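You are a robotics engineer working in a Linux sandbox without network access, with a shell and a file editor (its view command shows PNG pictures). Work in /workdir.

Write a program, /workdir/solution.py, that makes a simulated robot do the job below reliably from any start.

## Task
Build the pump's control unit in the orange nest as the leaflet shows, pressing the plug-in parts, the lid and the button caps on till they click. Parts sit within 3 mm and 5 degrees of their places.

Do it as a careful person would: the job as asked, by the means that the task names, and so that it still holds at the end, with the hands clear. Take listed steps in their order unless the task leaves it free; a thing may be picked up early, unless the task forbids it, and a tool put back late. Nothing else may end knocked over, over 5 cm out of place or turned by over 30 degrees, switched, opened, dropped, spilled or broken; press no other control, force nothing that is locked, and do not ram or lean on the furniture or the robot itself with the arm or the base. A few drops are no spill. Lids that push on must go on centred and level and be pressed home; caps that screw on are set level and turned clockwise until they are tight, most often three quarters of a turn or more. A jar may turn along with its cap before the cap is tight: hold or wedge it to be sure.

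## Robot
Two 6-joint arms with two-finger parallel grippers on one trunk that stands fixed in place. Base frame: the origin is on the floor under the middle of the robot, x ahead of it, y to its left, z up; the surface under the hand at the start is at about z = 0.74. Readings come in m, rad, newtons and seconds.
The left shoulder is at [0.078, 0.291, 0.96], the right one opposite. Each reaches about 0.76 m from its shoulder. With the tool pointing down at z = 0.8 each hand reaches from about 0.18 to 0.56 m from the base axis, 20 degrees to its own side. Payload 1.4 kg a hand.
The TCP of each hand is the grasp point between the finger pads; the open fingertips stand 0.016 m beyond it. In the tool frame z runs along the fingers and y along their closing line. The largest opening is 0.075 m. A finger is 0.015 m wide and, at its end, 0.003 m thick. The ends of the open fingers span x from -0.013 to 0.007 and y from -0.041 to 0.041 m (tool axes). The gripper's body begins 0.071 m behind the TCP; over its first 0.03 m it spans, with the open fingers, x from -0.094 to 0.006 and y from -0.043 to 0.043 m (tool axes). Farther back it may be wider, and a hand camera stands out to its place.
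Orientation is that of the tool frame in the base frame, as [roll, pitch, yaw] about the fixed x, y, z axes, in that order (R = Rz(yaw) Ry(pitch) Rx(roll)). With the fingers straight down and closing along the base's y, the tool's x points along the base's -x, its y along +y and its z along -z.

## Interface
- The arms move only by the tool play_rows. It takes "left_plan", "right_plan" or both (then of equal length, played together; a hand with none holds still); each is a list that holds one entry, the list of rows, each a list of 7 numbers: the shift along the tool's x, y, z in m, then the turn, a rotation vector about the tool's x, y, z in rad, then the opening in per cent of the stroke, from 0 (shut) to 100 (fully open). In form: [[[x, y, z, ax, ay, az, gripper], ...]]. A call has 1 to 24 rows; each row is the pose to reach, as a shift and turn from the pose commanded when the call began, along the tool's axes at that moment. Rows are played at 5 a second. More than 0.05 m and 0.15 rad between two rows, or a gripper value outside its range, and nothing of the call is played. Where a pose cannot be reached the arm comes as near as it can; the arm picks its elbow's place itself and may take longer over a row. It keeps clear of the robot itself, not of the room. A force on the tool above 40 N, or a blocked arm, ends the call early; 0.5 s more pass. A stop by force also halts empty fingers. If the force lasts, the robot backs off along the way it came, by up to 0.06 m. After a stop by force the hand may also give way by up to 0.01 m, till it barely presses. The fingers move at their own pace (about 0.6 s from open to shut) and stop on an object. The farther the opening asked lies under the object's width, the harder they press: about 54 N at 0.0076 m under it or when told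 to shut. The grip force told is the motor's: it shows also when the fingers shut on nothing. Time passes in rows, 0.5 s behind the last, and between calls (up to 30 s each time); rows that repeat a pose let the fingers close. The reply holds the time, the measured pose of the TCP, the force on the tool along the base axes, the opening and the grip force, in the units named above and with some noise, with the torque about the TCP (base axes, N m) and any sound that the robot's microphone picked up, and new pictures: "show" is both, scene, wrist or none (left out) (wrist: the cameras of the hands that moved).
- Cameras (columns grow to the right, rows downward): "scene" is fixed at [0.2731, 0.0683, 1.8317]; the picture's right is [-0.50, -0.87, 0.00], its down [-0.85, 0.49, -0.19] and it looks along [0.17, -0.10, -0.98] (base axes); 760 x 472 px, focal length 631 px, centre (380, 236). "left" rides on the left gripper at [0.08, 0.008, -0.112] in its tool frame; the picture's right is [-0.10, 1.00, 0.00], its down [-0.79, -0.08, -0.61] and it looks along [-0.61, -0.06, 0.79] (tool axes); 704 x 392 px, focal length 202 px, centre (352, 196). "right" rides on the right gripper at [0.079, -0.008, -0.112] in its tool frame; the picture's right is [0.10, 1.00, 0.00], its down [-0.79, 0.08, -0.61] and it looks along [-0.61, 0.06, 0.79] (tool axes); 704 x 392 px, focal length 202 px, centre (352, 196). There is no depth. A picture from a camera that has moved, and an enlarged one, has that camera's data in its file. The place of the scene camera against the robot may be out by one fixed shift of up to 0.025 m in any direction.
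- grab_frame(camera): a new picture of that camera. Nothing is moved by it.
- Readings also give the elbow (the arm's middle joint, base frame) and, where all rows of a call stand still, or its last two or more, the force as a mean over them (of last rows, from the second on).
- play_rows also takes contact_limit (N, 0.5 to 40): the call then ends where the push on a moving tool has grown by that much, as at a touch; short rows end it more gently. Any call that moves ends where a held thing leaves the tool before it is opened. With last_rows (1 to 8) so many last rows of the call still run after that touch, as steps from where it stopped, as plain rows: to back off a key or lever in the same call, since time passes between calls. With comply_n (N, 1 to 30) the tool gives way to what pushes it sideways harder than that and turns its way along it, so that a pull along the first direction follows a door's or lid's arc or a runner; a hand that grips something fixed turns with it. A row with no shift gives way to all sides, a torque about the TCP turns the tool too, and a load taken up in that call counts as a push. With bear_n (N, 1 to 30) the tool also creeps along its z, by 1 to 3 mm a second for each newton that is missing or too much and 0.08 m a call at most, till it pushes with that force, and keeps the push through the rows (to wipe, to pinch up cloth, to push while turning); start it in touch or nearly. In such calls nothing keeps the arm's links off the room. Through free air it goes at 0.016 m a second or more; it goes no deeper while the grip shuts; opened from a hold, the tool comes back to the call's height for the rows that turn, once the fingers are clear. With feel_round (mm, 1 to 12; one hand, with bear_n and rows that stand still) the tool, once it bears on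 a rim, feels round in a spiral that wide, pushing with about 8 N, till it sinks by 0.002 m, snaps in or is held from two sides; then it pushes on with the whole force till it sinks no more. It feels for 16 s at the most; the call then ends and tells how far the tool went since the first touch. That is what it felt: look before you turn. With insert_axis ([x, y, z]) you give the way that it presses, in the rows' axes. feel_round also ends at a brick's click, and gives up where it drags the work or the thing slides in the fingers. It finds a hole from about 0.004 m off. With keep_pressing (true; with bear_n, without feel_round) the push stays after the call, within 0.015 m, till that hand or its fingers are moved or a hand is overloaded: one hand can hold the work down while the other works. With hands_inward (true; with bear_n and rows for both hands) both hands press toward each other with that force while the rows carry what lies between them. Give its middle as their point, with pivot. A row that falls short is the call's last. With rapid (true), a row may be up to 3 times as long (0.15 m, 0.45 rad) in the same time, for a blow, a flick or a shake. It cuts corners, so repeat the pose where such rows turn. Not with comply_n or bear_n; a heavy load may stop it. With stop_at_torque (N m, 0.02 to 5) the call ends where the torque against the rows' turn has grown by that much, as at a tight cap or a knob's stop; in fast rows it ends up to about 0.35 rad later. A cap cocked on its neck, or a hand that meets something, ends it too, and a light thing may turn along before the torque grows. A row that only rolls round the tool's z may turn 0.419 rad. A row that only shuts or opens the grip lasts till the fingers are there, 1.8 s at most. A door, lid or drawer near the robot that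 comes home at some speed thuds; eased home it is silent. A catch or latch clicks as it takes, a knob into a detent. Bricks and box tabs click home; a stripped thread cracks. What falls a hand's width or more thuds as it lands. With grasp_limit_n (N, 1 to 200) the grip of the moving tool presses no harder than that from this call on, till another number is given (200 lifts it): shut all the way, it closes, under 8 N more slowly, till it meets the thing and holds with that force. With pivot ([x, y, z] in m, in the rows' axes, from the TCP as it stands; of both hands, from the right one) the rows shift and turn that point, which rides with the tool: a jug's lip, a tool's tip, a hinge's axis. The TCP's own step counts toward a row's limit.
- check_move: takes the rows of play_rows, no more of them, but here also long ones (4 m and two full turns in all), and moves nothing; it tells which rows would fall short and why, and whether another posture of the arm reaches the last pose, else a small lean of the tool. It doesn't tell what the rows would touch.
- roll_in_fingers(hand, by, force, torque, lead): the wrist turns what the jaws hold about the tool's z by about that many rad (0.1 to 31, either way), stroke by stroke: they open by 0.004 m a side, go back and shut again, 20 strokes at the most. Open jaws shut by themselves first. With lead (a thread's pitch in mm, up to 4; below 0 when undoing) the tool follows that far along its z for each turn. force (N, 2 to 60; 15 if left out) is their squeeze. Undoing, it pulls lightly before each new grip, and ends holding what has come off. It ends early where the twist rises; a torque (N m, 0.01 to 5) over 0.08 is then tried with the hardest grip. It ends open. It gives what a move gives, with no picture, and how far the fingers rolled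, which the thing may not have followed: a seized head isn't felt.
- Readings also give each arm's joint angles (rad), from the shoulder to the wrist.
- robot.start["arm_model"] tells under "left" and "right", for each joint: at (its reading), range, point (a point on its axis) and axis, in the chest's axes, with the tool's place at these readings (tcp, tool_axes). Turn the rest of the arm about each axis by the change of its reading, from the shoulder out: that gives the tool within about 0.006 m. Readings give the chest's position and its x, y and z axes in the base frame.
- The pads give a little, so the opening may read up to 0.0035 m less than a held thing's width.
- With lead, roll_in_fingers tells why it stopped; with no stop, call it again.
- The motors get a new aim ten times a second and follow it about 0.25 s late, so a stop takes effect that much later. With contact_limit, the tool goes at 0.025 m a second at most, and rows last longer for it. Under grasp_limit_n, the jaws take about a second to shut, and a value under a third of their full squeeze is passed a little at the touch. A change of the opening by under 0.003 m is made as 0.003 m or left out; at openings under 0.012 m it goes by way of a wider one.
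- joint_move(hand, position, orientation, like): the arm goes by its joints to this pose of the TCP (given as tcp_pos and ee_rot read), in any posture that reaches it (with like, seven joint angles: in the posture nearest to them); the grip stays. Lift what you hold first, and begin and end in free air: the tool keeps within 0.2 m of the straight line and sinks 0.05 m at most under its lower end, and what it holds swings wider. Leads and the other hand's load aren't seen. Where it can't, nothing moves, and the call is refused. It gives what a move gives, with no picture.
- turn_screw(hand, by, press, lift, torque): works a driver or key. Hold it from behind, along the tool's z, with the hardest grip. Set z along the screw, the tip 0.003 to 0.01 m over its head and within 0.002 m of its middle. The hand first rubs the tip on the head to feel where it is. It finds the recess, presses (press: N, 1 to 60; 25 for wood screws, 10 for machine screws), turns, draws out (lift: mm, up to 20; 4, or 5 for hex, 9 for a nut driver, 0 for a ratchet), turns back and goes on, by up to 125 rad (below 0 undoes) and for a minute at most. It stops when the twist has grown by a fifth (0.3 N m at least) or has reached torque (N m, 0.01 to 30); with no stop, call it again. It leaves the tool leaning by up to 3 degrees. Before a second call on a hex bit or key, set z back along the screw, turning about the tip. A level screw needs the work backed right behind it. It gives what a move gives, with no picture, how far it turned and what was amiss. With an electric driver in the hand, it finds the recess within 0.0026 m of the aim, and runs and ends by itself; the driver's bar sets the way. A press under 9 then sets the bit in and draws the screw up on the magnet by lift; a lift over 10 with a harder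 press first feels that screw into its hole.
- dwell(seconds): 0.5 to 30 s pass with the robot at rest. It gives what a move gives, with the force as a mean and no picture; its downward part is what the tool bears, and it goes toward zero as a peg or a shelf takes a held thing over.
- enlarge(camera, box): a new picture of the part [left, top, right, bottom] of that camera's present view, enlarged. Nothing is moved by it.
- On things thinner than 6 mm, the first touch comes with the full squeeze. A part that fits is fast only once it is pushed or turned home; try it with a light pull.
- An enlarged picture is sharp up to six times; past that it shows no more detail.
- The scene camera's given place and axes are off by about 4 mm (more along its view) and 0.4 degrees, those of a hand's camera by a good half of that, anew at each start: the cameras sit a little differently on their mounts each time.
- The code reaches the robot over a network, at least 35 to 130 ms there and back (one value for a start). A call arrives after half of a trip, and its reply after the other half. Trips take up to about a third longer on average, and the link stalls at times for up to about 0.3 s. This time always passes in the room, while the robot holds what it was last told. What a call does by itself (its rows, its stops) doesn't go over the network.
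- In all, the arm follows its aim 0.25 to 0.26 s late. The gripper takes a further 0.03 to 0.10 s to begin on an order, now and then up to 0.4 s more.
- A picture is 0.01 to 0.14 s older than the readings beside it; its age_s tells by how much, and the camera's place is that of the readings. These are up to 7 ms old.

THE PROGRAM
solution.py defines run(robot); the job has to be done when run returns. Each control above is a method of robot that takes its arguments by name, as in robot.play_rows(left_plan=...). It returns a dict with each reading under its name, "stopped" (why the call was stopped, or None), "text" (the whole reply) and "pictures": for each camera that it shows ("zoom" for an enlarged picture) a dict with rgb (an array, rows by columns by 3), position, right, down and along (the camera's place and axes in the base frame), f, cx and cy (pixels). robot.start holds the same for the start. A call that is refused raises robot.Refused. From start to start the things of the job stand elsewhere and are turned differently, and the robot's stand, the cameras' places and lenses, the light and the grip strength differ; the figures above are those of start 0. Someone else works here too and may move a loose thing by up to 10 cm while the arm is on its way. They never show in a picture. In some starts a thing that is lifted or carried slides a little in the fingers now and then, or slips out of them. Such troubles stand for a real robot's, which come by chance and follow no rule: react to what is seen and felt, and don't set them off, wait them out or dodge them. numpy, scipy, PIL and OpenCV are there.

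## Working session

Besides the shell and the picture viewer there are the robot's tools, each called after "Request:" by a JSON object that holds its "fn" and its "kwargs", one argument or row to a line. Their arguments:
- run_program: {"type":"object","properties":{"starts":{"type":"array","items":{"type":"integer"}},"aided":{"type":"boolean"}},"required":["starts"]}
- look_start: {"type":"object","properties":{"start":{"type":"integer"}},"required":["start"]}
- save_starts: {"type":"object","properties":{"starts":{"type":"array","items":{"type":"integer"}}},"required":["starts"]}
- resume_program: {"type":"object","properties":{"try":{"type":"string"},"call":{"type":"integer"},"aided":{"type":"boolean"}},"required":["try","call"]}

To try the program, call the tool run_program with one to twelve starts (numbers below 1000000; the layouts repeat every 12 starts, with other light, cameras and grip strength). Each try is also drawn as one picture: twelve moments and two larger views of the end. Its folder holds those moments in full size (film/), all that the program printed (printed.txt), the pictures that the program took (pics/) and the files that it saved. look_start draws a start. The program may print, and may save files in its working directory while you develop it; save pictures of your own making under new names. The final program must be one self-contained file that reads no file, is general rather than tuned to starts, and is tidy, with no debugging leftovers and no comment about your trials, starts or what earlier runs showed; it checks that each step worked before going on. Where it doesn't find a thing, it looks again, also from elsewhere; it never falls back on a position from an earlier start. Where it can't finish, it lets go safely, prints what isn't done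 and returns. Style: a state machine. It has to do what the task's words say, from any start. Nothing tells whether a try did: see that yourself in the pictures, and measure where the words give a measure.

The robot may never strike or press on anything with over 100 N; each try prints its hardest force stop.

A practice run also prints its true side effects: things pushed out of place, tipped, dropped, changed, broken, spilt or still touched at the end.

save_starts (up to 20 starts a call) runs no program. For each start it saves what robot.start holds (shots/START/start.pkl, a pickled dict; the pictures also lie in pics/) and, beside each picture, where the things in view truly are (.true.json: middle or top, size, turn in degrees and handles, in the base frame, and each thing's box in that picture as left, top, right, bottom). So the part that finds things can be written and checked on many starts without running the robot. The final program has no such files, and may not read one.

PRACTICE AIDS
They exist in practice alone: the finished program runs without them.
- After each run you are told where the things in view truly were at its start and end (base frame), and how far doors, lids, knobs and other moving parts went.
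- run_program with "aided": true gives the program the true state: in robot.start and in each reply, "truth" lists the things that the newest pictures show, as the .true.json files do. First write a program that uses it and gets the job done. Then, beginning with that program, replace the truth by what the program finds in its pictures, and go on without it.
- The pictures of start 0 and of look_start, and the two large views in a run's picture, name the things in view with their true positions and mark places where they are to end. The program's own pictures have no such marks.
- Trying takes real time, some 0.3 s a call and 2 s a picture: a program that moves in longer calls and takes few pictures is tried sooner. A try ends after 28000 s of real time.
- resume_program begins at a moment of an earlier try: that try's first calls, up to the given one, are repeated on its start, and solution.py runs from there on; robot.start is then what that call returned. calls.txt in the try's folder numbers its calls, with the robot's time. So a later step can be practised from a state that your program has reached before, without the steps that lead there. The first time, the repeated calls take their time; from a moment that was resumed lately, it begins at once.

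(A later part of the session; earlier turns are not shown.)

```bash
cd /workdir; cat src/7_job.py
```

```text
# ---------------------------------------------------------------- the job

PARKED = np.array([0.55, 0.0, 1.55, 1.35, 0, 0])
NEST_DEPTHS = (0, 0.014, -0.014, 0.028, -0.028, 0.042)
SURE = 0.45
SLANTS = np.array([rot('z', k * 30 * DEG) @ rot('y', 32 * DEG) @ -UP for k in range(12)])
NUDGES = np.array([(0, 0), (0, 0), (0, 0), (1, 0), (-1, 0), (0, 1), (0, -1), (1, 1), (-1, -1), (1, -1), (-1, 1)])


class GiveUp(Exception):
    """The job can't be finished."""


class Part:
    def __init__(self, name, kind, base, seat):
        self.name, self.kind, self.base, self.seat = name, kind, base, pose(None, np.array(seat) * MM)
        self.pose = None      # where it lies, once recognised
        self.leads = []       # where it may lie, likeliest first
        self.refuted = []     # where it was looked for in vain
        self.place = None     # its pose in the nest's frame, once built in
        self.clicked = False
        self.vetted = False   # whether it is known to be within reach at its turn
        self.tries = {}

    def count(self, what, limit):
        self.tries[what] = self.tries.get(what, 0) + 1
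        if self.tries[what] > limit:
            raise GiveUp(f'too many {what} for the {self.name}')
        return self.tries[what]


class Job:
    """The state machine: each state is a method that returns the next state."""

    def __init__(self, robot):
        self.robot = robot
        self.arms = [Arm(robot, hand) for hand in SIDE]
        self.parts = {step[0]: Part(*step) for step in LEAFLET}
        self.nest, self.sightings, self.stops = None, [], 0
        self.arm = self.part = self.step = self.in_hand = self.station = self.correction = None

    def run(self, state):
        while state:
            try:
                state = state()
            except Interrupted as reason:
                print('move interrupted:', reason)
                state = self.recover

    # -------- what is where

    def level(self):
        """The height above which the hands travel."""
        return BENCH + (0.088 if self.parts['lid'].place is not None else 0.068)

    def built(self, nest=None):
        nest = self.nest if nest is None else nest
        return [(NEST.solids, nest)] + [(part.kind.solids, nest @ part.place)
                                        for part in self.parts.values() if part.place is not None]

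    def loose(self):
        """The other parts that have been recognised on the bench."""
        return [(part.kind.solids, part.pose) for part in self.parts.values()
                if part is not self.part and part.place is None and part.pose is not None]

    def relief(self, *more):
        guessed = [([Drum('hidden', (0, 0), part.kind.radius / MM + 3, (0, part.kind.hi[2] / MM))],
                    pose(None, part.leads[0])) for part in self.parts.values()
                   if part is not self.part and part.place is None and part.pose is None and part.leads]
        return Relief(self.nest, self.built() + self.loose() + guessed + list(more))

    def seat(self, nest):
        base = self.parts.get(self.part.base)
        return nest @ (base.place if base else np.eye(4)) @ self.part.seat

    def around(self):
        return [self.arm.fingers()] + self.built() + self.loose()

    # -------- moving to look

    def park(self, arm):
        arm.travel(PARKED * (arm.side, 1, 1, 1, 1, 1), self.level() + 0.05)

    def use(self, arm):
        if self.arm not in (None, arm):
            self.park(self.arm)
        self.arm = arm

    def view(self, point, distance, sights=-UP, arms=None, liking=None):
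        """Brings a hand's camera to look at a point, as nearly along one of the lines of sight as it easily can."""
        options = []
        for arm, further in itertools.product(arms or self.arms, (0, 0.05, 0.12)):
            q, lines, cost = viewpoints(arm, point, distance + further, self.level(), self.nest)
            cost += 12 * (1 - lines @ np.atleast_2d(sights).T).min(1) + 15 * further + 0.5 * (self.arm is not arm)
            cost += liking(q) if liking else 0.15 * np.abs(q - arm.q).sum(1)
            if len(q):
                options.append((cost.min(), arm, q[cost.argmin()]))
        if not options:
            return False
        _, arm, q = min(options, key=lambda option: option[0])
        self.use(arm)
        arm.opening = WIDEST
        arm.travel(q, self.level())
        return True

    def valid(self, picture):
        """The pixels in which loose parts may show."""
        mask = 1 - picture.covered(self.around() if self.nest is not None else [self.arm.fingers()])
        mask[int(0.62 * len(mask)):] = 0
        return mask

    # -------- states: getting ready

    def prepare(self):
        for arm in self.arms:
            picture = arm.develop(self.robot.start['pictures'][arm.hand])
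            uv = picture.project(bench_grid(0.01)[15:60, 25:125])
            seen = picture.contains(uv) & (uv[..., 1] < 0.43 * picture.size[1])
            arm.gain = (BENCH_COLOUR / np.median(picture.sample(uv)[seen], axis=0)).astype(np.float32)
        for arm in sorted(self.arms, key=lambda arm: -arm.side * arm.q[0]):
            arm.jump(PARKED * (arm.side, 1, 1, 1, 1, 1))
        return self.calibrate

    def calibrate(self):
        """Finds each arm's joint offsets and camera mount from several views of the nest."""
        for arm in self.arms[::-1]:
            self.find_nest(arm)
            self.find_fingers(arm)
            self.adjust()
            used = [arm.q]
            while sum(sighting[0] is arm for sighting in self.sightings) < 7 and len(used) < 12:
                def novelty(q):
                    return -6 * np.linalg.norm((q[:, None] - used) * (1.5, 1.5, 1.5, 1, 1, 0.5), axis=2).min(1)

                self.view(self.nest[:3, 3], (0.25, 0.31)[len(used) % 2], arms=[arm], liking=novelty)
                used.append(arm.q)
                self.sight_nest(arm)
        return self.survey

    def find_nest(self, arm):
        aims = [(x, y, BENCH) for x in (0.52, 0.4, 0.62) for y in (0.05, -0.15, 0.25)]
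        for aim in ([] if self.nest is None else [self.nest[:3, 3]]) + aims:
            if self.view(np.array(aim), 0.36, arms=[arm]):
                picture = arm.frame()
                for _, point in spot(NEST, picture, bench_grid(2 * MM), 1 - picture.covered([arm.fingers()]))[:2]:
                    self.view(point, 0.33, arms=[arm])
                    picture = arm.zoom(point[None], NEST.radius + 0.04)
                    T, score = max((recognise(NEST, np.r_[point[:2], BENCH + dz], picture, [arm.fingers()], 0.06,
                                              (30, 30, 15, 5, 5, 20)) for dz in NEST_DEPTHS), key=lambda found: found[1])
                    if score > SURE + 0.1:
                        T = T @ NEST.turns[int(T[0, 1] < 0)]
                        self.sightings.append((arm, arm.q + arm.slack, inv(picture.T) @ T))
                        self.nest = T if self.nest is None else self.nest
                        return
        raise GiveUp('the nest was not found')

    def sight_nest(self, arm):
        picture = arm.zoom(apply(self.nest, NEST.corners), 0.015)
        for dz in NEST_DEPTHS:
            for T in search(alone(NEST), [shifted(self.nest, dz * UP)], picture, [arm.fingers()], 0.04):
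                T, share = fit(alone(NEST), T, picture, [arm.fingers()], (15, 15, 15, 3, 3, 3), 8 * MM)
                if share > SURE + 0.1:
                    self.sightings.append((arm, arm.q + arm.slack, inv(picture.T) @ T))
                    return self.adjust()

    def find_fingers(self, arm):
        fingers = [(gripper_solids(arm.width), np.eye(4))]
        picture = arm.zoom(apply(arm.tool(), [(0, y, z) for y in (-0.05, 0.05) for z in (0.016, -0.035)]), 0.005)
        T, share = fit(fingers, arm.tool(), picture, [], (3, 3, 3, 0.1, 0.1, 0.1), 8 * MM)
        if share > SURE:
            arm.mount = arm.seen_mount = inv(T) @ picture.T

    def adjust(self):
        """The arms' errors, the camera mounts and the nest's pose that best explain all sightings of the nest.

        However far the joints are off, each hand reads nearly true just over the bench ahead of its shoulder."""
        spread = np.repeat([2.5 * DEG, 15 * MM, 0.4 * MM, 0.2 * DEG], (6, 3, 3, 3))
        noise = np.tile(np.repeat([0.7 * MM, 0.2 * DEG], 3), len(self.sightings))
        flexed = [flexure(arm.side, q) for arm, q, _ in self.sightings]
        trusted = [pose(DOWN, (0.375, 0.3 * arm.side, 0.79)) for arm in self.arms]

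        def take(x):
            for arm, values in zip(self.arms, x[3:].reshape(2, -1) * spread):
                arm.offsets, arm.shift, arm.mount = values[:6], values[6:9], from_twist(values[9:]) @ arm.seen_mount
            self.nest = NEST.placed(NEST.rests[0], (x[0], x[1], BENCH), x[2])

        def errors(x):
            take(x)
            misfit = np.array([to_twist(inv(self.nest) @ arm.frames(q, flex)[6] @ arm.mount @ seen)
                               for (arm, q, seen), flex in zip(self.sightings, flexed)]).ravel() / noise
            off = [(arm.tool(joints_for(arm.side, T)) - T)[:3, 3] / MM + 0.7 * UP for arm, T in zip(self.arms, trusted)]
            return np.r_[misfit / (1 + (misfit / 3) ** 2) ** 0.25, np.ravel(off) / 1.2, x[3:]]

        first = np.r_[self.nest[:2, 3], math.atan2(self.nest[1, 0], self.nest[0, 0]), np.zeros(30)]
        take(least_squares(errors, first, x_scale=np.r_[0.01, 0.01, 0.03, np.ones(30)], max_nfev=12).x)

    # -------- states: finding parts

    def survey(self):
        """Looks over the whole bench; each round does so from other places."""
        rounds = self.part.count('surveys', 4) if self.part else 0
        aside = (0, 0.12, -0.12)[rounds % 3]
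        pictures = []
        aims = ((-0.29, 0.1), (-0.29, -0.17), (0, -0.2), (0.3, -0.17), (0.3, 0.1), (0, 0.12))
        for x, y in aims:
            if self.view(apply(self.nest, (x + aside, y, -0.008)), 0.38 - 0.02 * rounds,
                         liking=lambda q: 2 * np.abs(q[:, 0] + q[:, 5])):
                pictures.append((self.arm.frame(), self.arm.fingers()))
        if self.part:
            self.part.refuted = []
        self.take_stock(pictures, [part for part in self.parts.values() if part.place is None])
        return self.choose

    def take_stock(self, pictures, parts):
        """Updates these parts from wide pictures: the large ones are recognised, the small ones get leads."""
        grid = bench_grid(2 * MM)
        for part in parts:
            part.pose = None
        for part in sorted(parts, key=lambda part: -part.kind.radius):
            found = []
            known = self.built() + [(other.kind.solids, other.pose) for other in self.parts.values()
                                    if other.place is None and other.pose is not None]
            for picture, fingers in pictures:
                valid = 1 - picture.covered([fingers] + known)
                valid[int(0.62 * len(valid)):] = 0
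                found += [(strength, np.r_[point[:2], BENCH], picture, fingers)
                          for strength, point in spot(part.kind, picture, grid, valid)
                          if furniture(self.nest, point) == 0 and picture.grain(point) < 3 * MM]
            found.sort(key=lambda lead: -lead[0])
            part.leads = []
            for _, point, _, _ in found:
                if all(np.linalg.norm(point - other) > 0.02 for other in part.leads + part.refuted):
                    part.leads.append(point)
            del part.leads[4:]
            for _, point, picture, fingers in found[:3] if part.kind.large else []:
                T, score = recognise(part.kind, point, picture, [fingers] + known, 0.04)
                if score > SURE:
                    part.pose = rested(part.kind, T)
                    break
        first, second = (part for part in self.parts.values() if part.kind is WHITE_CAP)
        if first in parts and second in parts:
            second.leads = second.leads[1:] + second.leads[:1]

    def choose(self):
        """First all parts are found, then those are fetched that the work will put out of reach, then the next is built in."""
        left = [part for part in self.parts.values() if part.place is None]
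        if not left:
            return self.finish
        for self.part in left:
            if self.part.pose is None and (self.part is left[0] or self.part.leads and self.part.tries.get('looks', 0) < 4):
                return self.look
        for turn, self.part in enumerate(left):
            if self.part.pose is not None and not self.part.vetted:
                self.part.vetted = True
                if turn and not self.within_reach(left[:turn], left[turn + 1:]):
                    return self.fetch
        self.part = left[0]
        return self.plan

    def within_reach(self, earlier, later):
        """Whether the part can be gripped once the earlier ones are built in."""
        def final(part):
            return final(self.parts[part.base]) @ part.seat if part.base in self.parts else self.nest @ part.seat

        bodies = [(part.kind.solids, final(part)) for part in earlier]
        bodies += [(part.kind.solids, part.pose) for part in later if part.pose is not None]
        return grip_costs(self.part.kind, self.part.pose[None], self.arms, Relief(self.nest, self.built() + bodies))[0].min() < 8

    def look(self):
        """Follows the part's best lead with a close look, at a slant against the glare; if in doubt from other sides."""
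        part, kind = self.part, self.part.kind
        if not part.leads:
            return self.survey
        part.count('looks', 30)
        point, sights = part.leads.pop(0), SLANTS
        for _ in range(3):
            if not self.view(point, 0.3 if kind.large else 0.23, sights):
                break
            picture = self.arm.zoom(point[None], kind.radius + 0.025)
            T, score = recognise(kind, point, picture, self.around(), 0.025)
            if score > SURE:
                part.pose, part.refuted, part.vetted = rested(kind, T), [], False
                return self.choose if self.top_known(picture) else self.look_for_top
            if score < 0.25:
                break
            sights = sights[np.argsort(sights @ (point - picture.eye))[:-4]]
        part.refuted.append(point)
        elsewhere = part.leads
        self.take_stock([(self.arm.frame(), self.arm.fingers())], [part])
        part.leads = elsewhere[:1] + part.leads[:1] + elsewhere[1:]
        return self.choose

    def top_known(self, picture):
        """Turns the part's pose end for end if its marks say so; tells whether they say anything."""
        part, kind = self.part, self.part.kind
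        if not len(kind.marks):
            return True
        other = part.pose @ turned(np.eye(4), (0, math.pi, 0), kind.middle)
        evidence = marks_seen(kind, part.pose, picture, self.around()) - marks_seen(kind, other, picture, self.around())
        if evidence < 0:
< truncated lines 303-378 >
...turn self.choose
        goal = part.pose @ step.grip
        arm.opening = min(step.width + WIDER_TO_PICK, WIDEST)
        arm.go_straight(arm.joints(shifted(goal, 0.02 * UP)), 0.6)
        arm.settle(shifted(goal, 0.02 * UP), PAD, (2, 2, 4, 1.5, 1.5, 1.5), tries=3)
        arm.go_straight(arm.joints(goal), 0.2)
        arm.settle(goal, PAD, (1.5, 1.5, 1.2, 1.5, 1.5, 2))
        before = arm.tool()
        arm.grip(0)
        if not self.holding() or step.target is not None and not -4.5 * MM < arm.width - step.width < 2 * MM:
            arm.grip(step.width + WIDER_TO_PICK)
            arm.lift(self.level())
            return self.lost
        off = to_twist(inv(before) @ part.pose @ step.grip)
        self.in_hand = from_twist(off * (1, 0, 1, 0, 1, 0)) @ inv(step.grip)
        arm.load = apply(self.in_hand, part.kind.corners)
        arm.go_straight(arm.raised(arm.q, 0.02), 0.25)
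        return self.carry

    def holding(self):
        return self.arm.width > min(self.step.width - 4.5 * MM, 8 * MM)

    def held(self):
        return self.arm.tool() @ self.in_hand

    def see_held(self, picture, others, doubt=(2.5, 0.7, 2.5, 1, 3, 1)):
        """Measures how the part sits in the fingers; False if it isn't there."""
        kind, arm = self.part.kind, self.arm
        others = [arm.fingers()] + others
        axes = arm.tool()[:3, :3]
        T, share = fit_part(kind, self.held(), picture, others, doubt, 3 * MM, axes)
        if share < SURE + 0.15:
            guesses = [turned(self.held(), axes[:, 1] * angle * DEG, apply(arm.tool(), PAD)) for angle in range(-30, 31, 6)]
            others = [fit_part(kind, guess, picture, others, (6, 1, 6, 2, 10, 2), 3 * MM, axes)
                      for guess in search(alone(kind), guesses, picture, others, 0.012)[:3]]
            T, share = max([(T, share)] + [found for found in others if found[1] > share + 0.1], key=lambda found: found[1])
        if share < SURE - 0.2:
            return False
        self.in_hand = inv(arm.tool()) @ T
        arm.load = apply(self.in_hand, kind.corners)
        return True

    def carry(self):
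        """Takes the part to above where it is to go, and checks how it sits in the fingers."""
        part, step, arm = self.part, self.step, self.arm
        part.count('carries', 30)
        if step.target is None:
            return self.put_aside
        arm.travel(arm.joints(step.target @ inv(self.in_hand)), self.level())
        picture = arm.zoom(apply(self.held(), part.kind.corners), 0.012)
        if not self.holding():
            return self.recover
        self.see_held(picture, self.built() + self.loose())
        tool = step.target @ inv(self.in_hand)
        opening = step.width + (WIDER_TO_RELEASE if step.final else WIDER_TO_PICK)
        if np.isinf(effort(arm, tool[None], np.array([opening]), self.relief(), np.array([LEEWAY]))[0]):
            return self.replan
        self.station, self.correction = self.nest, np.zeros(3)
        return self.align if step.final else self.set_down

    def replan(self):
        """The part doesn't sit in the fingers as planned: finds a way on from the grip as it is."""
        part, step, relief = self.part, self.step, self.relief()
        step.grip = inv(self.in_hand)
        if part.count('changes of plan', 12) % 3:
            self.step = plan_step(part.kind, step.source, self.seat(self.nest), self.arms, relief, step)
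            if self.step:
                return self.carry
        self.step = step
        return self.put_aside

    def put_aside(self):
        """Sets the held part down on a free spot, the way up that it had when it was picked."""
        step, arm, kind = self.step, self.arm, self.part.kind
        spot = self.relief().free_spots(kind.radius, [(0.46, 0.4 * arm.side)])[0]
        q = arm.joints(step.source @ inv(self.in_hand))
        tool = turned(arm.tool(q), UP * (arm.joints(pose(DOWN, spot + 0.03 * UP))[0] - q[0]), shoulder(arm.side))
        tool = shifted(tool, (spot - apply(tool @ self.in_hand, kind.middle)) * (1, 1, 0))
        tool = shifted(tool, UP * (BENCH - apply(tool, np.r_[arm.load, hull(step.width)])[:, 2].min()))
        step.target = tool @ self.in_hand
        arm.travel(arm.joints(tool), self.level())
        self.set_down()
        self.part.leads, self.part.pose = [np.r_[apply(self.part.pose, kind.middle)[:2], BENCH]], None
        return self.look

    def set_down(self):
        part, step, arm = self.part, self.step, self.arm
        goal = step.target @ inv(self.in_hand)
        foot = apply(inv(goal), np.r_[apply(step.target, part.kind.middle)[:2], BENCH])
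        hover = arm.swung(goal, foot, 5 * MM)
        arm.go_straight(arm.joints(hover), 0.4)
        arm.settle(hover, foot, (6, 6, 2.5, 0.9, 0.9, 3))
        arm.lower(foot, 10 * MM)
        self.let_go(foot, WIDER_TO_PICK)
        part.pose = rested(part.kind, part.pose)
        return self.choose

    def let_go(self, foot, wider):
        arm = self.arm
        arm.press(foot, 0.5, 0.3)
        self.part.pose = self.held()
        arm.load, self.in_hand = np.zeros((0, 3)), None
        arm.grip(self.step.width + wider)
        arm.go_straight(arm.raised(arm.q, 0.025), 0.25)
        arm.lift(self.level())

    def recover(self):
        """After a stop, or with nothing in the fingers: backs off and takes up the work from where things are."""
        self.stops += 1
        if self.stops > 25:
            raise GiveUp('too many moves were stopped')
        arm, part = self.arm, self.part
        if self.in_hand is not None and self.holding():
            arm.lift(self.level())
            return self.carry
        if self.in_hand is not None:
            part.pose, part.clicked, self.in_hand, arm.load = self.held(), False, None, np.zeros((0, 3))
        if arm:
            arm.grip(arm.width + WIDER_TO_RELEASE)
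            arm.lift(self.level())
        if part is None:
            return self.calibrate
        return self.look if part.pose is None else self.check if self.on_seat() else self.lost

    # -------- states: building in

    def on_seat(self):
        return np.linalg.norm((self.part.pose - self.seat(self.nest))[:3, 3]) < 0.015

    def see_station(self, picture, held):
        """Measures the nest and the part's base, as they show from the present posture; False if they don't."""
        base = self.parts.get(self.part.base)
        carriers = [part for part in dict.fromkeys((self.parts['case'], base)) if part and part.place is not None]
        group = alone(NEST) + [(part.kind.solids, part.place) for part in carriers]
        others = [self.arm.fingers(), *held] + [(part.kind.solids, self.station @ part.place) for part in self.parts.values()
                                                if part.place is not None and part not in carriers]
        T, share = fit(group, self.station, picture, others, (3, 3, 2, 0.4, 0.4, 0.7), 3 * MM)
        for dz in (0, -5 * MM, 5 * MM):
            for guess in search(group, [shifted(self.nest, dz * UP)], picture, others, 0.012) if share < 0.55 else ():
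                other = fit(group, guess, picture, others, (5, 5, 3, 0.7, 0.7, 1), 3 * MM)
                T, share = other if other[1] > share + 0.03 else (T, share)
        if share < 0.3:
            return False
        self.station = T
        if base:
            others += [(solids, T @ place) for solids, place in group[:-1]]
            seen, share = fit(alone(base.kind), T @ base.place, picture, others, (0.7, 0.7, 0.1, 0.05, 0.05, 0.5), 1.5 * MM)
            if share > 0.35:
                base.place = base.place @ from_twist(to_twist(inv(T @ base.place) @ seen) * (1, 1, 0, 0, 0, 1))
        return True

    def measure_fit(self):
        """Measures the held part and its seat in one picture; returns the pose that the part is to end in."""
        kind, arm = self.part.kind, self.arm
        points = np.r_[apply(self.held(), kind.corners), apply(self.seat(self.station), kind.corners)]
        picture = arm.zoom(points, 0.025)
        if not self.holding():
            raise Interrupted('the fingers are empty')
        if not self.see_station(picture, [(kind.solids, self.held())]):
            self.see_station(arm.zoom(apply(self.nest, NEST.corners), 0.01), [(kind.solids, self.held())])
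        self.see_held(picture, self.built(self.station), (1, 0.5, 1, 0.5, 1.5, 0.5))
        return kind.nearest_alike(self.seat(self.station), self.held())

    def align(self):
        """Brings the part to where a turn of the shoulder will lower it into its seat; a little aside after misses."""
        part, kind, arm = self.part, self.part.kind, self.arm
        attempt = part.count('attempts', 2 * len(NUDGES)) - 1
        aside = self.correction + np.r_[NUDGES[attempt % len(NUDGES)], 0] * kind.play * MM
        near = 0.4 * kind.play
        tolerance = (near, near, 2.5, 1, 1, 10 if kind.round else near / (max(kind.radius / MM, 20) * DEG))
        for shot in range(6):
            self.step.target = self.measure_fit()
            mouth, foot = shifted(self.step.target, aside + (kind.entry - MM) * UP), self.in_hand[:3, 3]
            height = (self.held() - mouth)[2, 3]
            off = to_twist(inv(mouth) @ arm.swung(arm.tool(), foot, -height) @ self.in_hand)
            print(f'   off {np.round(off[:3] / MM, 2)} {np.round(off[3:] / DEG, 2)} gap {height / MM - 1:.1f}')
            miss = max(np.hypot(*off[:2]), abs(off[5]) * kind.radius) / (kind.play * MM)
            if shot == 5 or shot and miss < 0.4 + 0.1 * shot and np.hypot(*off[3:5]) < 2 * DEG:
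                return self.insert
            goal = mouth @ inv(self.in_hand)
            hover = arm.swung(goal, foot, 6 * MM)
            path = unit(apply(hover, foot) - apply(goal, foot))
            across = unit(np.cross(path, (1, 0, 0)))
            if shot == 0:
                arm.go_straight(arm.joints(hover), 0.3)
            arm.settle(hover, foot, tolerance, np.c_[across, np.cross(path, across), path], 14)

    def insert(self):
        """Lowers the part, bears on it lightly and looks whether it has gone in."""
        part, kind, arm = self.part, self.part.kind, self.arm
        arm.heard, foot = '', self.in_hand[:3, 3]
        arm.lower(foot, (self.held() - self.step.target)[2, 3] - kind.entry + 12 * MM)
        self.report('lowered', self.step.target)
        arm.press(foot, 5)
        self.report('5 N', self.step.target)
        off = to_twist(inv(self.measure_fit()) @ self.held())
        print(f'   seen {np.round(off[:3] / MM, 2)} {np.round(off[3:] / DEG, 2)}')
        if 'snap' in arm.heard or off[2] < (kind.entry - 2.5 * MM if kind.clicks else 3 * MM):
            return self.press
        arm.press(foot, 0.5, 0.3)
        arm.go_straight(arm.raised(arm.q, 0.012), 0.2)
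        return self.align

    def report(self, what, target):
        off = to_twist(inv(target) @ self.held())
        print('  ', what, np.round(off[:3] / MM, 2), np.round(off[3:] / DEG, 2), 'snap' in self.arm.heard)

    def bear_down(self, point, forces):
        """Presses harder and harder till the part clicks."""
        for force in forces:
            if 'snap' not in self.arm.heard:
                with contextlib.suppress(Interrupted):
                    self.arm.press(point, force)
                print('   pressed', force, 'snap' in self.arm.heard)

    def press(self):
        foot = self.in_hand[:3, 3]
        self.bear_down(foot, (10, 15, 20, 25) if self.part.kind.clicks else ())
        self.let_go(foot, WIDER_TO_RELEASE)
        self.part.clicked = 'snap' in self.arm.heard
        return self.check

    def check(self):
        """Looks whether the part is home; if not it is pushed again, or taken up again."""
        part, kind, arm = self.part, self.part.kind, self.arm
        part.count('checks', 10)
        arm.grip(WIDEST)
        picture = arm.zoom(apply(part.pose, kind.corners), 0.03)
        self.see_station(picture, [(kind.solids, part.pose)])
        seat = kind.nearest_alike(self.seat(self.station), part.pose)
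        others = [arm.fingers()] + self.built(self.station)
        doubt = np.r_[0.3 * kind.play, 0.3 * kind.play, 2, 1, 1, 1]
        T, share = max((fit(alone(kind), shifted(seat, dz * UP), picture, others, doubt, 2 * MM)
                        for dz in np.linspace(0, kind.entry, 4)), key=lambda found: found[1])
        off = to_twist(inv(seat) @ T)
        print(f'{part.name}: check', np.round(off[:3] / MM, 2), np.round(off[3:] / DEG, 2), round(share, 2), part.clicked)
        seen = share > 0.33 and np.hypot(*off[:2]) < 2.5 * MM and np.linalg.norm(off[3:]) < 4 * DEG
        pushed = not kind.clicks or part.clicked or part.tries.get('pushes', 0) >= 2
        if (seen and off[2] < 2 * MM and pushed) or (part.clicked and not seen):
            part.place = inv(self.station) @ seat @ from_twist(off * (1, 1, 0, 0, 0, 1) * (seen and kind.large))
            return self.choose
        part.pose = self.nest @ inv(self.station) @ T
        if not seen:
            return self.lost
        return self.push_home if kind.clicks and off[2] < kind.entry - MM else self.plan

    def push_home(self):
        """Presses on the part's top with the shut fingertips."""
        part, kind = self.part, self.part.kind
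        part.count('pushes', 4)
        crown = apply(inv(self.seat(self.nest)) @ part.pose, (0, 0, kind.crown))
        push = plan_push(apply(self.seat(self.nest), crown), self.arms, self.relief())
        if push is None:
            raise GiveUp(f'no way to press on the {part.name}')
        arm, tip, tool = push
        self.use(arm)
        arm.opening = 0
        arm.travel(arm.joints(tool), self.level() + 0.01)
        for _ in range(2):
            self.see_station(arm.zoom(apply(part.pose, kind.corners), 0.04), [(kind.solids, part.pose)])
            hover = arm.swung(shifted(tool, apply(self.seat(self.station), crown) - apply(tool, tip)), tip, 6 * MM)
            arm.go_straight(arm.joints(hover), 0.3)
            arm.settle(hover, tip, (1, 1, 2, 2, 2, 5))
        arm.heard = ''
        arm.lower(tip, 12 * MM)
        self.bear_down(tip, (12, 20, 27, 33))
        arm.press(tip, 0.5, 0.3)
        part.clicked |= 'snap' in arm.heard
        arm.go_straight(arm.raised(arm.q, 0.02), 0.25)
        arm.lift(self.level())
        return self.check

    def finish(self):
        self.park(self.arm)
        print('the control unit is built')

    def give_up(self, reason):
        """Lets go safely and tells what is left."""
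        with contextlib.suppress(Interrupted, self.robot.Refused):
            if self.in_hand is not None and self.holding():
                self.put_aside()
            if self.arm:
                self.park(self.arm)
        print(f'not done ({reason}):', ', '.join(name for name, part in self.parts.items() if part.place is None))


def run(robot):
    job = Job(robot)
    try:
        job.run(job.prepare)
    except (GiveUp, robot.Refused) as reason:
        job.give_up(reason)
```

```bash
cd /workdir; cat src/5_arm.py; cat dev/harness.py
```

```text
# ---------------------------------------------------------------- the arm's geometry
# Joint angles: azimuth, shoulder, elbow, wrist pitch, wrist roll, spin.

SIDE = {'left': 1, 'right': -1}
DOWN = np.diag([-1.0, 1, -1])
LOWEST = np.array([-2.5, -1.5, 0.42, -1.536, -1.536, -2.059])
HIGHEST = np.array([2.5, 2.059, 3.0, 1.536, 1.536, 2.059])
AXES = [2, 1, 1, 1, 0, 2]
STIFFNESS = np.array([80, 80, 80, 11, 11, 11])
STICTION = np.array([0.24, 0.65, 0.45, 0.33, 0.32, 0.38]) * DEG
SCATTER = np.array([0.09, 0.15, 0.3, 0.19, 0.1, 0.1]) * DEG
SHAKEN = np.array([1, 0, 0, 1, 1, 1])
SAG = np.array([0, 0.1, 0.03, 0.3, 0, 0]) * DEG
HANG = np.array([0, 0, 0, 0.07, 0.135, 0]) * DEG
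BACKLASH = np.array([0.16, 0, 0, 0, 0, 0]) * DEG
WEIGHTS = ((0, (0, 0, 0)), (11.8, (0, 0, 0.132)), (9.8, (0.12, 0, 0.05)), (4.4, (0, 0, -0.05)), (3.4, (0, 0, -0.03)),
           (6.9, (0, 0, -0.07)))
UPPER_ARM, FOREARM, WRIST, HAND = 0.264, (0.245, 0.06), 0.074, np.array([0.044, 0, 0.1663])
CAMERA = np.array([0.0795, 0, -0.1127])
WIDEST = 0.075


def shoulder(side):
    return np.array([0.06, 0.3 * side, 0.96])


def links(side, q):
    """The frames of the six joints and of the tool."""
    steps = (pose(rot('z', q[0]), shoulder(side)),
             pose(rot('y', q[1]), (0.02, 0, 0)),
             pose(rot('y', q[2] - math.pi / 2), (0, 0, UPPER_ARM)),
             pose(rot('y', q[3] - math.pi / 2), (FOREARM[0], 0, FOREARM[1])),
             pose(rot('x', q[4]), (0, 0, -WRIST)),
             pose(rot('z', q[5])),
             pose(DOWN, DOWN @ HAND))
    return list(itertools.accumulate(steps, np.matmul))


def jacobian(frames, point):
    axes = np.array([T[:3, k] for T, k in zip(frames, AXES)])
    return np.c_[np.cross(axes, point - np.array([T[:3, 3] for T in frames[:6]])), axes].T


def flexure(side, q):
    """How far the joints give under the arm's weight, and how they turn for a shift of the tool."""
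    frames = links(side, q)
    centres = np.array([apply(T, centre) for T, (_, centre) in zip(frames, WEIGHTS)])
    weights = np.array([weight for weight, _ in WEIGHTS])
    moments = np.array([weights[k:] @ (centres[k:] - frames[k][:3, 3]) for k in range(6)])
    J = jacobian(frames, frames[6][:3, 3])
    torque = (np.cross(UP, moments) * J[3:].T).sum(1)
    return SAG * torque + HANG * np.tanh(torque / 0.05), np.linalg.solve(J.T @ J + 1e-6 * np.eye(6), J[:3].T)


def joints_for(side, T):
    """The joint angles for tool poses; the elbow is straight where they are out of reach."""
    x, z = -T[..., :3, 0], T[..., :3, 2]
    wrist = T[..., :3, 3] - T[..., :3, :3] @ HAND - shoulder(side)
    azimuth = np.arctan2(wrist[..., 1], wrist[..., 0])
    out = np.stack([np.cos(azimuth), np.sin(azimuth), 0 * azimuth], -1)
    pitch = np.arctan2(-(z * out).sum(-1), -z[..., 2])
    roll = np.arcsin(np.clip((z * np.cross(UP, out)).sum(-1), -1, 1))
    ahead = np.cos(pitch)[..., None] * out - np.sin(pitch)[..., None] * UP
    spin = np.arctan2((x * np.cross(ahead, z)).sum(-1), (x * ahead).sum(-1))
    r = (wrist * out).sum(-1) - 0.02 + WRIST * np.sin(pitch)
    h = wrist[..., 2] + WRIST * np.cos(pitch)
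    lower = math.hypot(*FOREARM)
    bend = np.arccos(np.clip((r * r + h * h - UPPER_ARM ** 2 - lower ** 2) / (2 * UPPER_ARM * lower), -1, 1))
    lean = np.arctan2(r, h) - np.arctan2(lower * np.sin(bend), UPPER_ARM + lower * np.cos(bend))
    elbow = bend + math.atan2(FOREARM[1], FOREARM[0])
    return np.stack([azimuth, lean, elbow, pitch + math.pi - lean - elbow, roll, spin], -1)


def room(q):
    return np.minimum(q - LOWEST, HIGHEST - q)


def strain(q):
    """0 for an easy posture, more near the joints' ends, infinite at them."""
    cost = (ramp(room(q), 0.4, 0.08) ** 2).sum(-1) + 7 * ramp(q[..., 2], 56 * DEG, 29 * DEG) ** 2
    return np.where(room(q).min(-1) > 0.08, cost, np.inf)


def gripper_solids(width):
    solids = [Block('hidden', (-94, 8), (-width / MM / 2 - 28, width / MM / 2 + 28), (-72, -49)),
              Block('hidden', (-94, 8), (-58, 58), (-101, -72))]
    sections = ((-50, -68, 3, 24), (-11.4, -30, 1.1, 7.8), (15.7, -7, 0.58, 2.95))
    for s in (-1, 1):
        for (z0, back0, in0, out0), (z1, back1, in1, out1) in zip(sections, sections[1:]):
            y = sorted(s * (width / MM / 2 + d) for d in (in0, out0))
            solids.append(Block('finger', (back0, 5.5), y, (z0, z1),
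                                flare=(back0 - back1, 0, *(in0 - in1, out1 - out0)[::s])))
    return solids


def hull_points():
    """Points on the shut gripper: x, y, z, the side that they move to as it opens, and the room that they need."""
    def line(a, b, step):
        return np.linspace(a, b, int(np.linalg.norm(np.subtract(a, b)) / step) + 2)

    def box(x, y, z):
        return np.array(np.meshgrid(x, line(*y, 12), z)).reshape(3, -1).T

    finger = [line((-10, y, 15.7), (5.5, y, 15.7), 4) for y in (0.3, 3)]
    for sections in (((5.5, 3, 15.7), (5.5, 7.8, -11), (5.5, 25, -52), (5.5, 25, -71)),
                     ((-10, 3, 15.7), (-32, 7.8, -11), (-72, 25, -52), (-94, 25, -71)),
                     ((5.5, 0.3, 15.7), (5.5, 1, -25)), ((-10, 0.3, 15.7), (-45, 1, -25))):
        finger += [line(a, b, 5 if a[2] > 0 else 9)[1:] for a, b in zip(sections, sections[1:])]
    finger = np.concatenate(finger)
    body = np.concatenate([box(x, (-50, 50), (-71, -101)) for x in (-94, 6)]
                          + [box(x, (-23, 23), z) for x, z in ((89, -105), (101, -122), (70, -120))])
    points = np.concatenate([finger, finger * [1, -1, 1], body])
    sides = np.repeat([1, -1, 0], [len(finger), len(finger), len(body)])
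    margins = 1.5 + 4 * ramp(np.hypot(points[:, 0], points[:, 2] - 15.7), 12, 110)
    return points * MM, sides, margins * MM


HULL, HULL_SIDES, HULL_MARGINS = hull_points()


def hull(opening):
    return HULL + np.outer(HULL_SIDES, (0, opening / 2, 0))


def camera_mount(side):
    return pose(rot('z', (90 + 5.6 * side) * DEG) @ rot('x', -37.75 * DEG), CAMERA + (0, 0.0078 * side, 0))


def camera_pose(shot):
    R = np.array([shot['right'], shot['down'], shot['along']]).T
    return pose(Rotation.from_matrix(R).as_matrix(), shot['position'])


# ---------------------------------------------------------------- moving an arm

class Interrupted(Exception):
    """The robot ended a move early."""


def row_length(twist):
    """The size of a step, in rows of a comfortable length."""
    return np.maximum(np.linalg.norm(twist[..., :3], axis=-1) / 0.04, np.linalg.norm(twist[..., 3:], axis=-1) / 0.125)


class Arm:
    """One arm with its camera. Joint angles are as the motors read them; poses are true ones."""

    def __init__(self, robot, hand):
        self.robot, self.hand, self.side = robot, hand, SIDE[hand]
        self.offsets, self.shift, self.slack = np.zeros(6), np.zeros(3), np.zeros(6)
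        self.mount = self.seen_mount = camera_mount(self.side)
        self.gain = np.ones(3, np.float32)
        self.opening, self.load, self.heard = WIDEST, np.zeros((0, 3)), ''
        self.read(robot.start)
        self.aim = self.q

    def read(self, reply):
        """Takes the joint angles from their own readings and from the tool's, which is finer."""
        T = pose(Rotation.from_euler('xyz', reply[self.hand + '_ee_rot']).as_matrix(), reply[self.hand + '_tcp_pos'])
        a, s = reply[self.hand + '_joint angles'], self.side
        q = np.array([-s * a[0], a[1], a[3], a[4], s * (a[5] - math.pi / 2), s * a[6]])
        frames, weight = links(s, q), np.repeat([7, 1], 3)
        J = jacobian(frames, T[:3, 3]) * weight[:, None]
        error = gap(frames[6], T, np.zeros(3)) * weight
        self.q = q + np.linalg.solve(J.T @ J + np.eye(6), J.T @ error)
        self.width = reply[self.hand + '_gripper_width']

    def frames(self, q, flexed=None):
        droop, per_shift = flexed or flexure(self.side, q)
        return links(self.side, q + self.offsets + droop + per_shift @ self.shift)

    def tool(self, q=None):
        return self.frames(self.q + self.slack if q is None else q)[6]

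    def rough_joints(self, T):
        return joints_for(self.side, shifted(T, -self.shift)) - self.offsets

    def joints(self, T):
        q = wanted = self.rough_joints(T)
        for _ in range(3 if wanted[2] > LOWEST[2] else 0):
            q = q + np.clip(wanted - self.rough_joints(self.tool(q)), -0.1, 0.1)
        return q

    def rates(self, point):
        """How a point of the tool moves and turns with each joint's reading."""
        T = self.tool(self.q)
        return np.array([gap(T, self.tool(self.q + 1e-3 * step), point) for step in np.eye(6)]).T / 1e-3

    def fingers(self):
        return gripper_solids(self.width), self.tool()

    # -------- pictures

    def develop(self, shot):
        self.q = joints_for(self.side, camera_pose(shot) @ inv(camera_mount(self.side)))
        return Picture(shot['rgb'] * self.gain, self.tool() @ self.mount, shot['f'], shot['cx'], shot['cy'])

    def frame(self):
        return self.develop(self.robot.grab_frame(camera=self.hand)['pictures'][self.hand])

    def zoom(self, points, margin):
        """An enlarged picture round these points."""
        shot = self.robot.start['pictures'][self.hand]
        whole = Picture(shot['rgb'], self.tool() @ self.mount, shot['f'], shot['cx'], shot['cy'])
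        uv, pad = whole.project(points), margin / whole.grain(points)[:, None]
        low, high = (uv - pad).min(0), (uv + pad).max(0)
        size = whole.size * np.clip(((high - low) / whole.size).max(), 1 / 6, 1)
        corner = np.clip((low + high - size) / 2, 0, whole.size - size)
        box = [int(round(v)) for v in (*corner, *(corner + size))]
        return self.develop(self.robot.enlarge(camera=self.hand, box=box)['pictures']['zoom'])

    # -------- plain moves

    def jump(self, q):
        """Goes to a posture by the robot's own joint move, which also tells us what it is commanded to."""
        T, s = links(self.side, q)[6], self.side
        like = [-s * q[0], q[1], 0, q[2], q[3], math.pi / 2 + s * q[4], s * q[5]]
        self.read(self.robot.joint_move(hand=self.hand, position=T[:3, 3].tolist(), like=[float(v) for v in like],
                                        orientation=Rotation.from_matrix(T[:3, :3]).as_euler('xyz').tolist()))
        self.aim = q

    def play(self, path):
        """Commands these postures, a row each, or more where a step is too long for one."""
        ahead = list(np.clip(path, LOWEST - (0, 0, 0.05, 0, 0, 0), HIGHEST))
        while ahead:
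            start, rows = inv(links(self.side, self.aim)[6]), [np.zeros(6)]
            while ahead and len(rows) <= 24 and np.linalg.norm(rows[-1][3:]) < 2:
                row = to_twist(start @ links(self.side, ahead[0])[6])
                if row_length(row - rows[-1]) > 1.18:
                    ahead.insert(0, (self.aim + ahead[0]) / 2)
                else:
                    rows.append(row)
                    self.aim = ahead.pop(0)
            plan = [[*row.tolist(), float(100 * self.opening / WIDEST)] for row in rows[1:]]
            reply = self.robot.play_rows(**{self.hand + '_plan': [plan]})
            self.heard += reply['text']
            self.read(reply)
            self.slack = -BACKLASH * np.tanh((self.aim - self.q) / 0.002)
            if reply['stopped']:
                self.aim = self.q
                raise Interrupted(reply['stopped'])

    def glide(self, waypoints, pace=1.0):
        """Follows straight lines in joint space, with a gentle start and end."""
        path = [self.aim, *np.clip(waypoints, LOWEST - (0, 0, 0.05, 0, 0, 0), HIGHEST)]
        path = np.concatenate([path[:1]] + [np.linspace(a, b, 7)[1:] for a, b in zip(path, path[1:])])
        tools = [links(self.side, q)[6] for q in path]
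        steps = np.array([to_twist(inv(a) @ b) for a, b in zip(tools, tools[1:])])
        along = np.r_[0, np.cumsum(row_length(steps) + 1e-6)]
        count = math.ceil(along[-1] / pace) + 2
        k = np.arange(count)
        speed = np.minimum(np.minimum(k + 1, count - k) / 3, 1)
        marks = np.cumsum(speed) / speed.sum() * along[-1]
        self.play(np.array([np.interp(np.r_[marks, along[-1]], along, joint) for joint in path.T]).T)

    def grip(self, opening):
        self.opening = min(opening, WIDEST)
        self.play([self.aim] * 4)

    def raised(self, q, by):
        """The posture that much higher, leaning outward if the arm needs it."""
        T = shifted(self.tool(q), by * UP)
        lean = 2 * DEG * np.array([math.sin(q[0]), -math.cos(q[0]), 0])
        for k in range(30):
            higher = self.joints(turned(T, k * lean, T[:3, 3]))
            if room(higher).min() > min(0.04, room(q).min() - 0.01):
                return higher
        return q - np.array([0, 2.5, 0, 0, 0, 0]) * by

    def above(self, q, level):
        """The posture raised till the gripper and its load are above a level."""
        points = np.concatenate([hull(self.opening), self.load])
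        for _ in range(3):
            short = level - apply(self.tool(q), points)[:, 2].min()
            if short > MM:
                q = self.raised(q, short)
        return q

    def go(self, q, pace=1.0, via=()):
        """Glides to a posture, commanding as much more as friction will hold back."""
        before = via[-1] if len(via) else self.q
        self.glide([*via, q + STICTION * np.clip((q - before) / (0.5 * DEG), -1, 1)], pace)

    def go_straight(self, q, pace=0.4):
        a, b = self.tool(), self.tool(q)
        way = to_twist(inv(a) @ b)
        via = [self.joints(a @ from_twist(way * part)) for part in (0.25, 0.5, 0.75)]
        self.go(q, pace, [step for step in via if room(step).min() > -0.05])

    def lift(self, level):
        higher = self.above(self.q, level)
        if self.tool(higher)[2, 3] > self.tool()[2, 3] + 6 * MM:
            self.go_straight(higher)

    def travel(self, q, level):
        """Goes to above a posture, keeping above a level on the way."""
        self.lift(level)
        path = [self.above(step, level) for step in np.linspace(self.q, self.above(q, level), 7)[1:]]
        self.go(path[-1], 1.0, path[:-1])
        self.aim = self.q + np.clip(self.aim - self.q, -1.5 * STICTION, 1.5 * STICTION)

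    # -------- fine moves

    def settle(self, goal, point, tolerance, axes=np.eye(3), tries=12):
        """Brings a point of the tool to its place at the goal in spite of the joints' stick and slip.

        tolerance is three shifts in mm along `axes` and three turns in degrees. Every joint that
        moves lands a little at random, so each try moves only those that are worth it. The light
        joints get there with a fading shake, which leaves them in the middle of their friction."""
        scale = np.block([[axes.T, np.zeros((3, 3))], [np.zeros((3, 3)), np.eye(3)]])
        scale /= (np.array(tolerance) * np.repeat([MM, DEG], 3))[:, None]
        choices = np.array(list(itertools.product((0, 1), repeat=6)))[1:]
        extra, self.slack = np.zeros(6), np.zeros(6)
        for attempt in range(tries):
            error = scale @ gap(self.tool(), goal, point)
            if attempt and error @ error < 1:
                return True
            J = scale @ self.rates(point)
            steps = np.linalg.pinv(J * choices[:, None]) @ error * choices
            left = ((error - steps @ J.T) ** 2).sum(1)
            scatter = choices @ ((J * SCATTER) ** 2).sum(0)
            merit = np.where(left < 0.6, left + 0.3 * scatter, 1e3 + left) + 1e6 * (choices[:, 0] + attempt == 0)
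            step = steps[merit.argmin()]
            before, way = self.q, np.sign(step)
            push, shake = way * STICTION * (1 - SHAKEN), np.abs(way) * STICTION * SHAKEN
            aim = before + step + push + way * extra
            self.play([aim + size * shake for size in (3, -3, 2.5, -2, 1.5, -1, 0)])
            moved = ((self.q - before) * way > 0.1 * DEG) | (shake != 0)
            self.aim = self.aim - 0.35 * moved * (self.aim - self.q - push)
            extra, self.slack = np.where(moved | (step == 0), 0, extra + 0.1 * DEG), np.zeros(6)
        return False

    def swung(self, T, point, by):
        """The tool pose reached from T by the shoulder joint alone when a point of the tool has risen by that much."""
        q = self.joints(T)
        start, step = self.tool(q), np.array([0, 1.0, 0, 0, 0, 0])
        rate = gap(start, self.tool(q + 0.01 * step), point)[2] / 0.01
        return self.tool(q + step * by / rate) @ inv(start) @ T

    def lower(self, point, by):
        """Lowers a point of the tool by the shoulder joint alone, so that the others stay where they are."""
        aim = self.q.copy()
        aim[1] += STICTION[1] - by / self.rates(point)[2, 1]
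        self.play(np.linspace(self.aim, aim, 7)[[1, 2, 3, 4, 5, 6, 6]])

    def press(self, point, force, pace=0.15):
        """Pushes straight down at a point of the tool, by commanding what the soft joints will give."""
        J = jacobian(self.frames(self.q), apply(self.tool(), point))
        self.glide([self.q - force * J[2] / STIFFNESS], pace)


# ================= development harness (not part of the final program)
import pickle, os, time, traceback, sys
np.set_printoptions(precision=2, suppress=True, linewidth=200)
_print = print
_trace = open('trace.txt', 'w', buffering=1)
def print(*a, **k):
    _print(*a, file=_trace)
    if str(a[0]).startswith(('gave up', 'Traceback', 'the control')) or 'Error' in str(a[0]): _print(str(a[0])[-500:], *a[1:])
DEV = dict(n=0, calls=0, state='', truth={}, t0=time.time(), clock=0, log=[])
class Spy:
    def __init__(self, robot):
        self._r = robot; self.start = robot.start; self.Refused = robot.Refused
    def __getattr__(self, name):
        f = getattr(self._r, name)
        def call(**kw):
            DEV['calls'] += 1
            r = f(**kw)
            DEV['clock'] = r.get('clock', DEV['clock'])
            for t in r.get('truth', []) or []:
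                DEV['truth'].setdefault(t['name'], []).append((DEV['calls'], t))
            extra = [l for l in r['text'].split('\n') if not l.startswith(('left', 'right', 'chest', 'clock', 'stops so far'))]
            if name in ('play_rows', 'joint_move') and extra: print('      >', DEV['calls'], ' | '.join(extra)[:300])
            DEV['log'].append((DEV['calls'], name, kw, {k: v for k, v in r.items() if k not in ('pictures', 'text')}))
            return r
        return call
_fit = fit
FITS = []
def fit(group, T, picture, others, doubt, reach, axes=np.eye(3)):
    out = _fit(group, T, picture, others, doubt, reach, axes)
    FITS.append((picture, group, T, others, doubt, reach, axes, out, sys._getframe(2 if sys._getframe(1).f_code.co_name == 'fit_part' else 1).f_code.co_name))
    return out
_develop = Arm.develop
def flush():
    if not FITS: return
    pics = {}
    for f in FITS: pics.setdefault(id(f[0]), []).append(f)
    for fs in pics.values():
        p = fs[0][0]; q = Picture(np.clip(p.rgb, 0, 255).astype('uint8'), p.T, p.f, *p.centre)
        pickle.dump((q, [f[1:] for f in fs]), open(f'fit_{getattr(p, "call", 0):04d}_{DEV["state"]}.pkl', 'wb'))
        best = {}
        for f in fs:
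            key = (f[8], f[1][-1][0][0].colour)
            best[key] = max(best.get(key, 0), f[7][1])
        print('      fit', getattr(p, 'call', 0), ' '.join(f'{k[0]}/{k[1]}={v:.2f}' for k, v in best.items()))
    FITS.clear()
def develop(self, shot):
    flush()
    p = _develop(self, shot); p.call = DEV['calls']
    if shot['f'] < 210: pickle.dump((Picture(np.clip(p.rgb, 0, 255).astype('uint8'), p.T, p.f, *p.centre), self.fingers()), open(f'wide_{p.call:04d}.pkl', 'wb'))
    return p
Arm.develop = develop
def dump_state(job, state):
    r = job.robot; job.robot = None
    for a in job.arms: a.robot = None
    class P(pickle.Pickler):
        def persistent_id(self, o):
            if isinstance(o, Kind): return next(k for k, v in globals().items() if v is o and k.isupper())
    P(open(f'state_{DEV["calls"]:04d}.pkl', 'wb')).dump((job, state.__name__, DEV['calls'], {h: {**r.start['pictures'][h]} for h in SIDE}))
    job.robot = r
    for a in job.arms: a.robot = r
def load_state(path):
    class U(pickle.Unpickler):
        def persistent_load(self, k): return globals()[k]
        def find_class(self, m, n): return globals()[n] if n in globals() and isinstance(globals()[n], type) else super().find_class(m, n)
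    return U(open(path, 'rb')).load()
def traced(f):
    @functools.wraps(f)
    def g(job):
        flush(); DEV['state'] = f.__name__
        if f.__name__ != 'choose': dump_state(job, f)
        print(f'[{DEV["calls"]} {DEV["clock"]:.0f}s {time.time() - DEV["t0"]:.0f}r] {f.__name__} {job.part.name if job.part else ""}', flush=True)
        if STOP and f.__name__ == 'plan' and job.part.name == STOP: raise GiveUp('dev stop')
        out = f(job)
        if f.__name__ in ('plan', 'replan') and job.step and job.step.target is not None:
            s = job.step; a = s.arm
            def d(T): return f'{(T[:3,3]*1000).round().astype(int)} tilt {math.degrees(math.acos(min(1,-T[2,2])))*np.sign(-T[2,0]):.0f} q {np.degrees(a.joints(T)).round().astype(int)}'
            print(f'      {a.hand} w={s.width*1000:.0f} {d(s.source@s.grip)} -> {"SEAT" if s.final else "bench up=%.1f" % s.target[2,2]} {d(s.target@s.grip)}')
        if f.__name__ == 'calibrate':
            for a in job.arms: print('      ', a.hand, np.degrees(a.offsets), to_twist(a.mount @ inv(camera_mount(a.side))) * 1000)
            e = np.array([to_twist(inv(job.nest) @ a.tool(q) @ a.mount @ s) for a, q, s in job.sightings])
            print('       nest', job.nest[:3, 3] * 1000, round(math.degrees(math.atan2(job.nest[1, 0], job.nest[0, 0])), 1), len(e), 'rms', e[:, :3].std(0) * 1000, np.degrees(e[:, 3:].std(0)))
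        return out
    return g
for _n in STATES:
    if hasattr(Job, _n): setattr(Job, _n, traced(getattr(Job, _n)))
_run = run
def run(robot):
    import types
    m = sys.modules.setdefault(Job.__module__, types.ModuleType(Job.__module__)); m.__dict__.update({k: v for k, v in globals().items() if isinstance(v, type)})
    spy = Spy(robot)
    try:
        if RESUME:
            job, name, DEV['calls'], pics = load_state(RESUME)
            spy.start = {**robot.start, 'pictures': pics}; job.robot = spy
            for a in job.arms: a.robot = spy
            state = getattr(job, name)
        else: job = Job(spy); state = job.prepare
        for _ in range(3):
            try: job.run(state); break
            except GiveUp as e:
                print('gave up:', e)
                if str(e) in ('dev stop', 'end') or job.part is None or job.part.kind.large: break
                job.give_up(e); job.part.place = inv(job.nest) @ job.seat(job.nest); job.stops = 0; state = job.choose
    except Exception:
        print(traceback.format_exc()[-1500:])
    flush()
    pickle.dump((DEV['log'], DEV['truth']), open('log.pkl', 'wb'))
    sys.stdout.flush()
```

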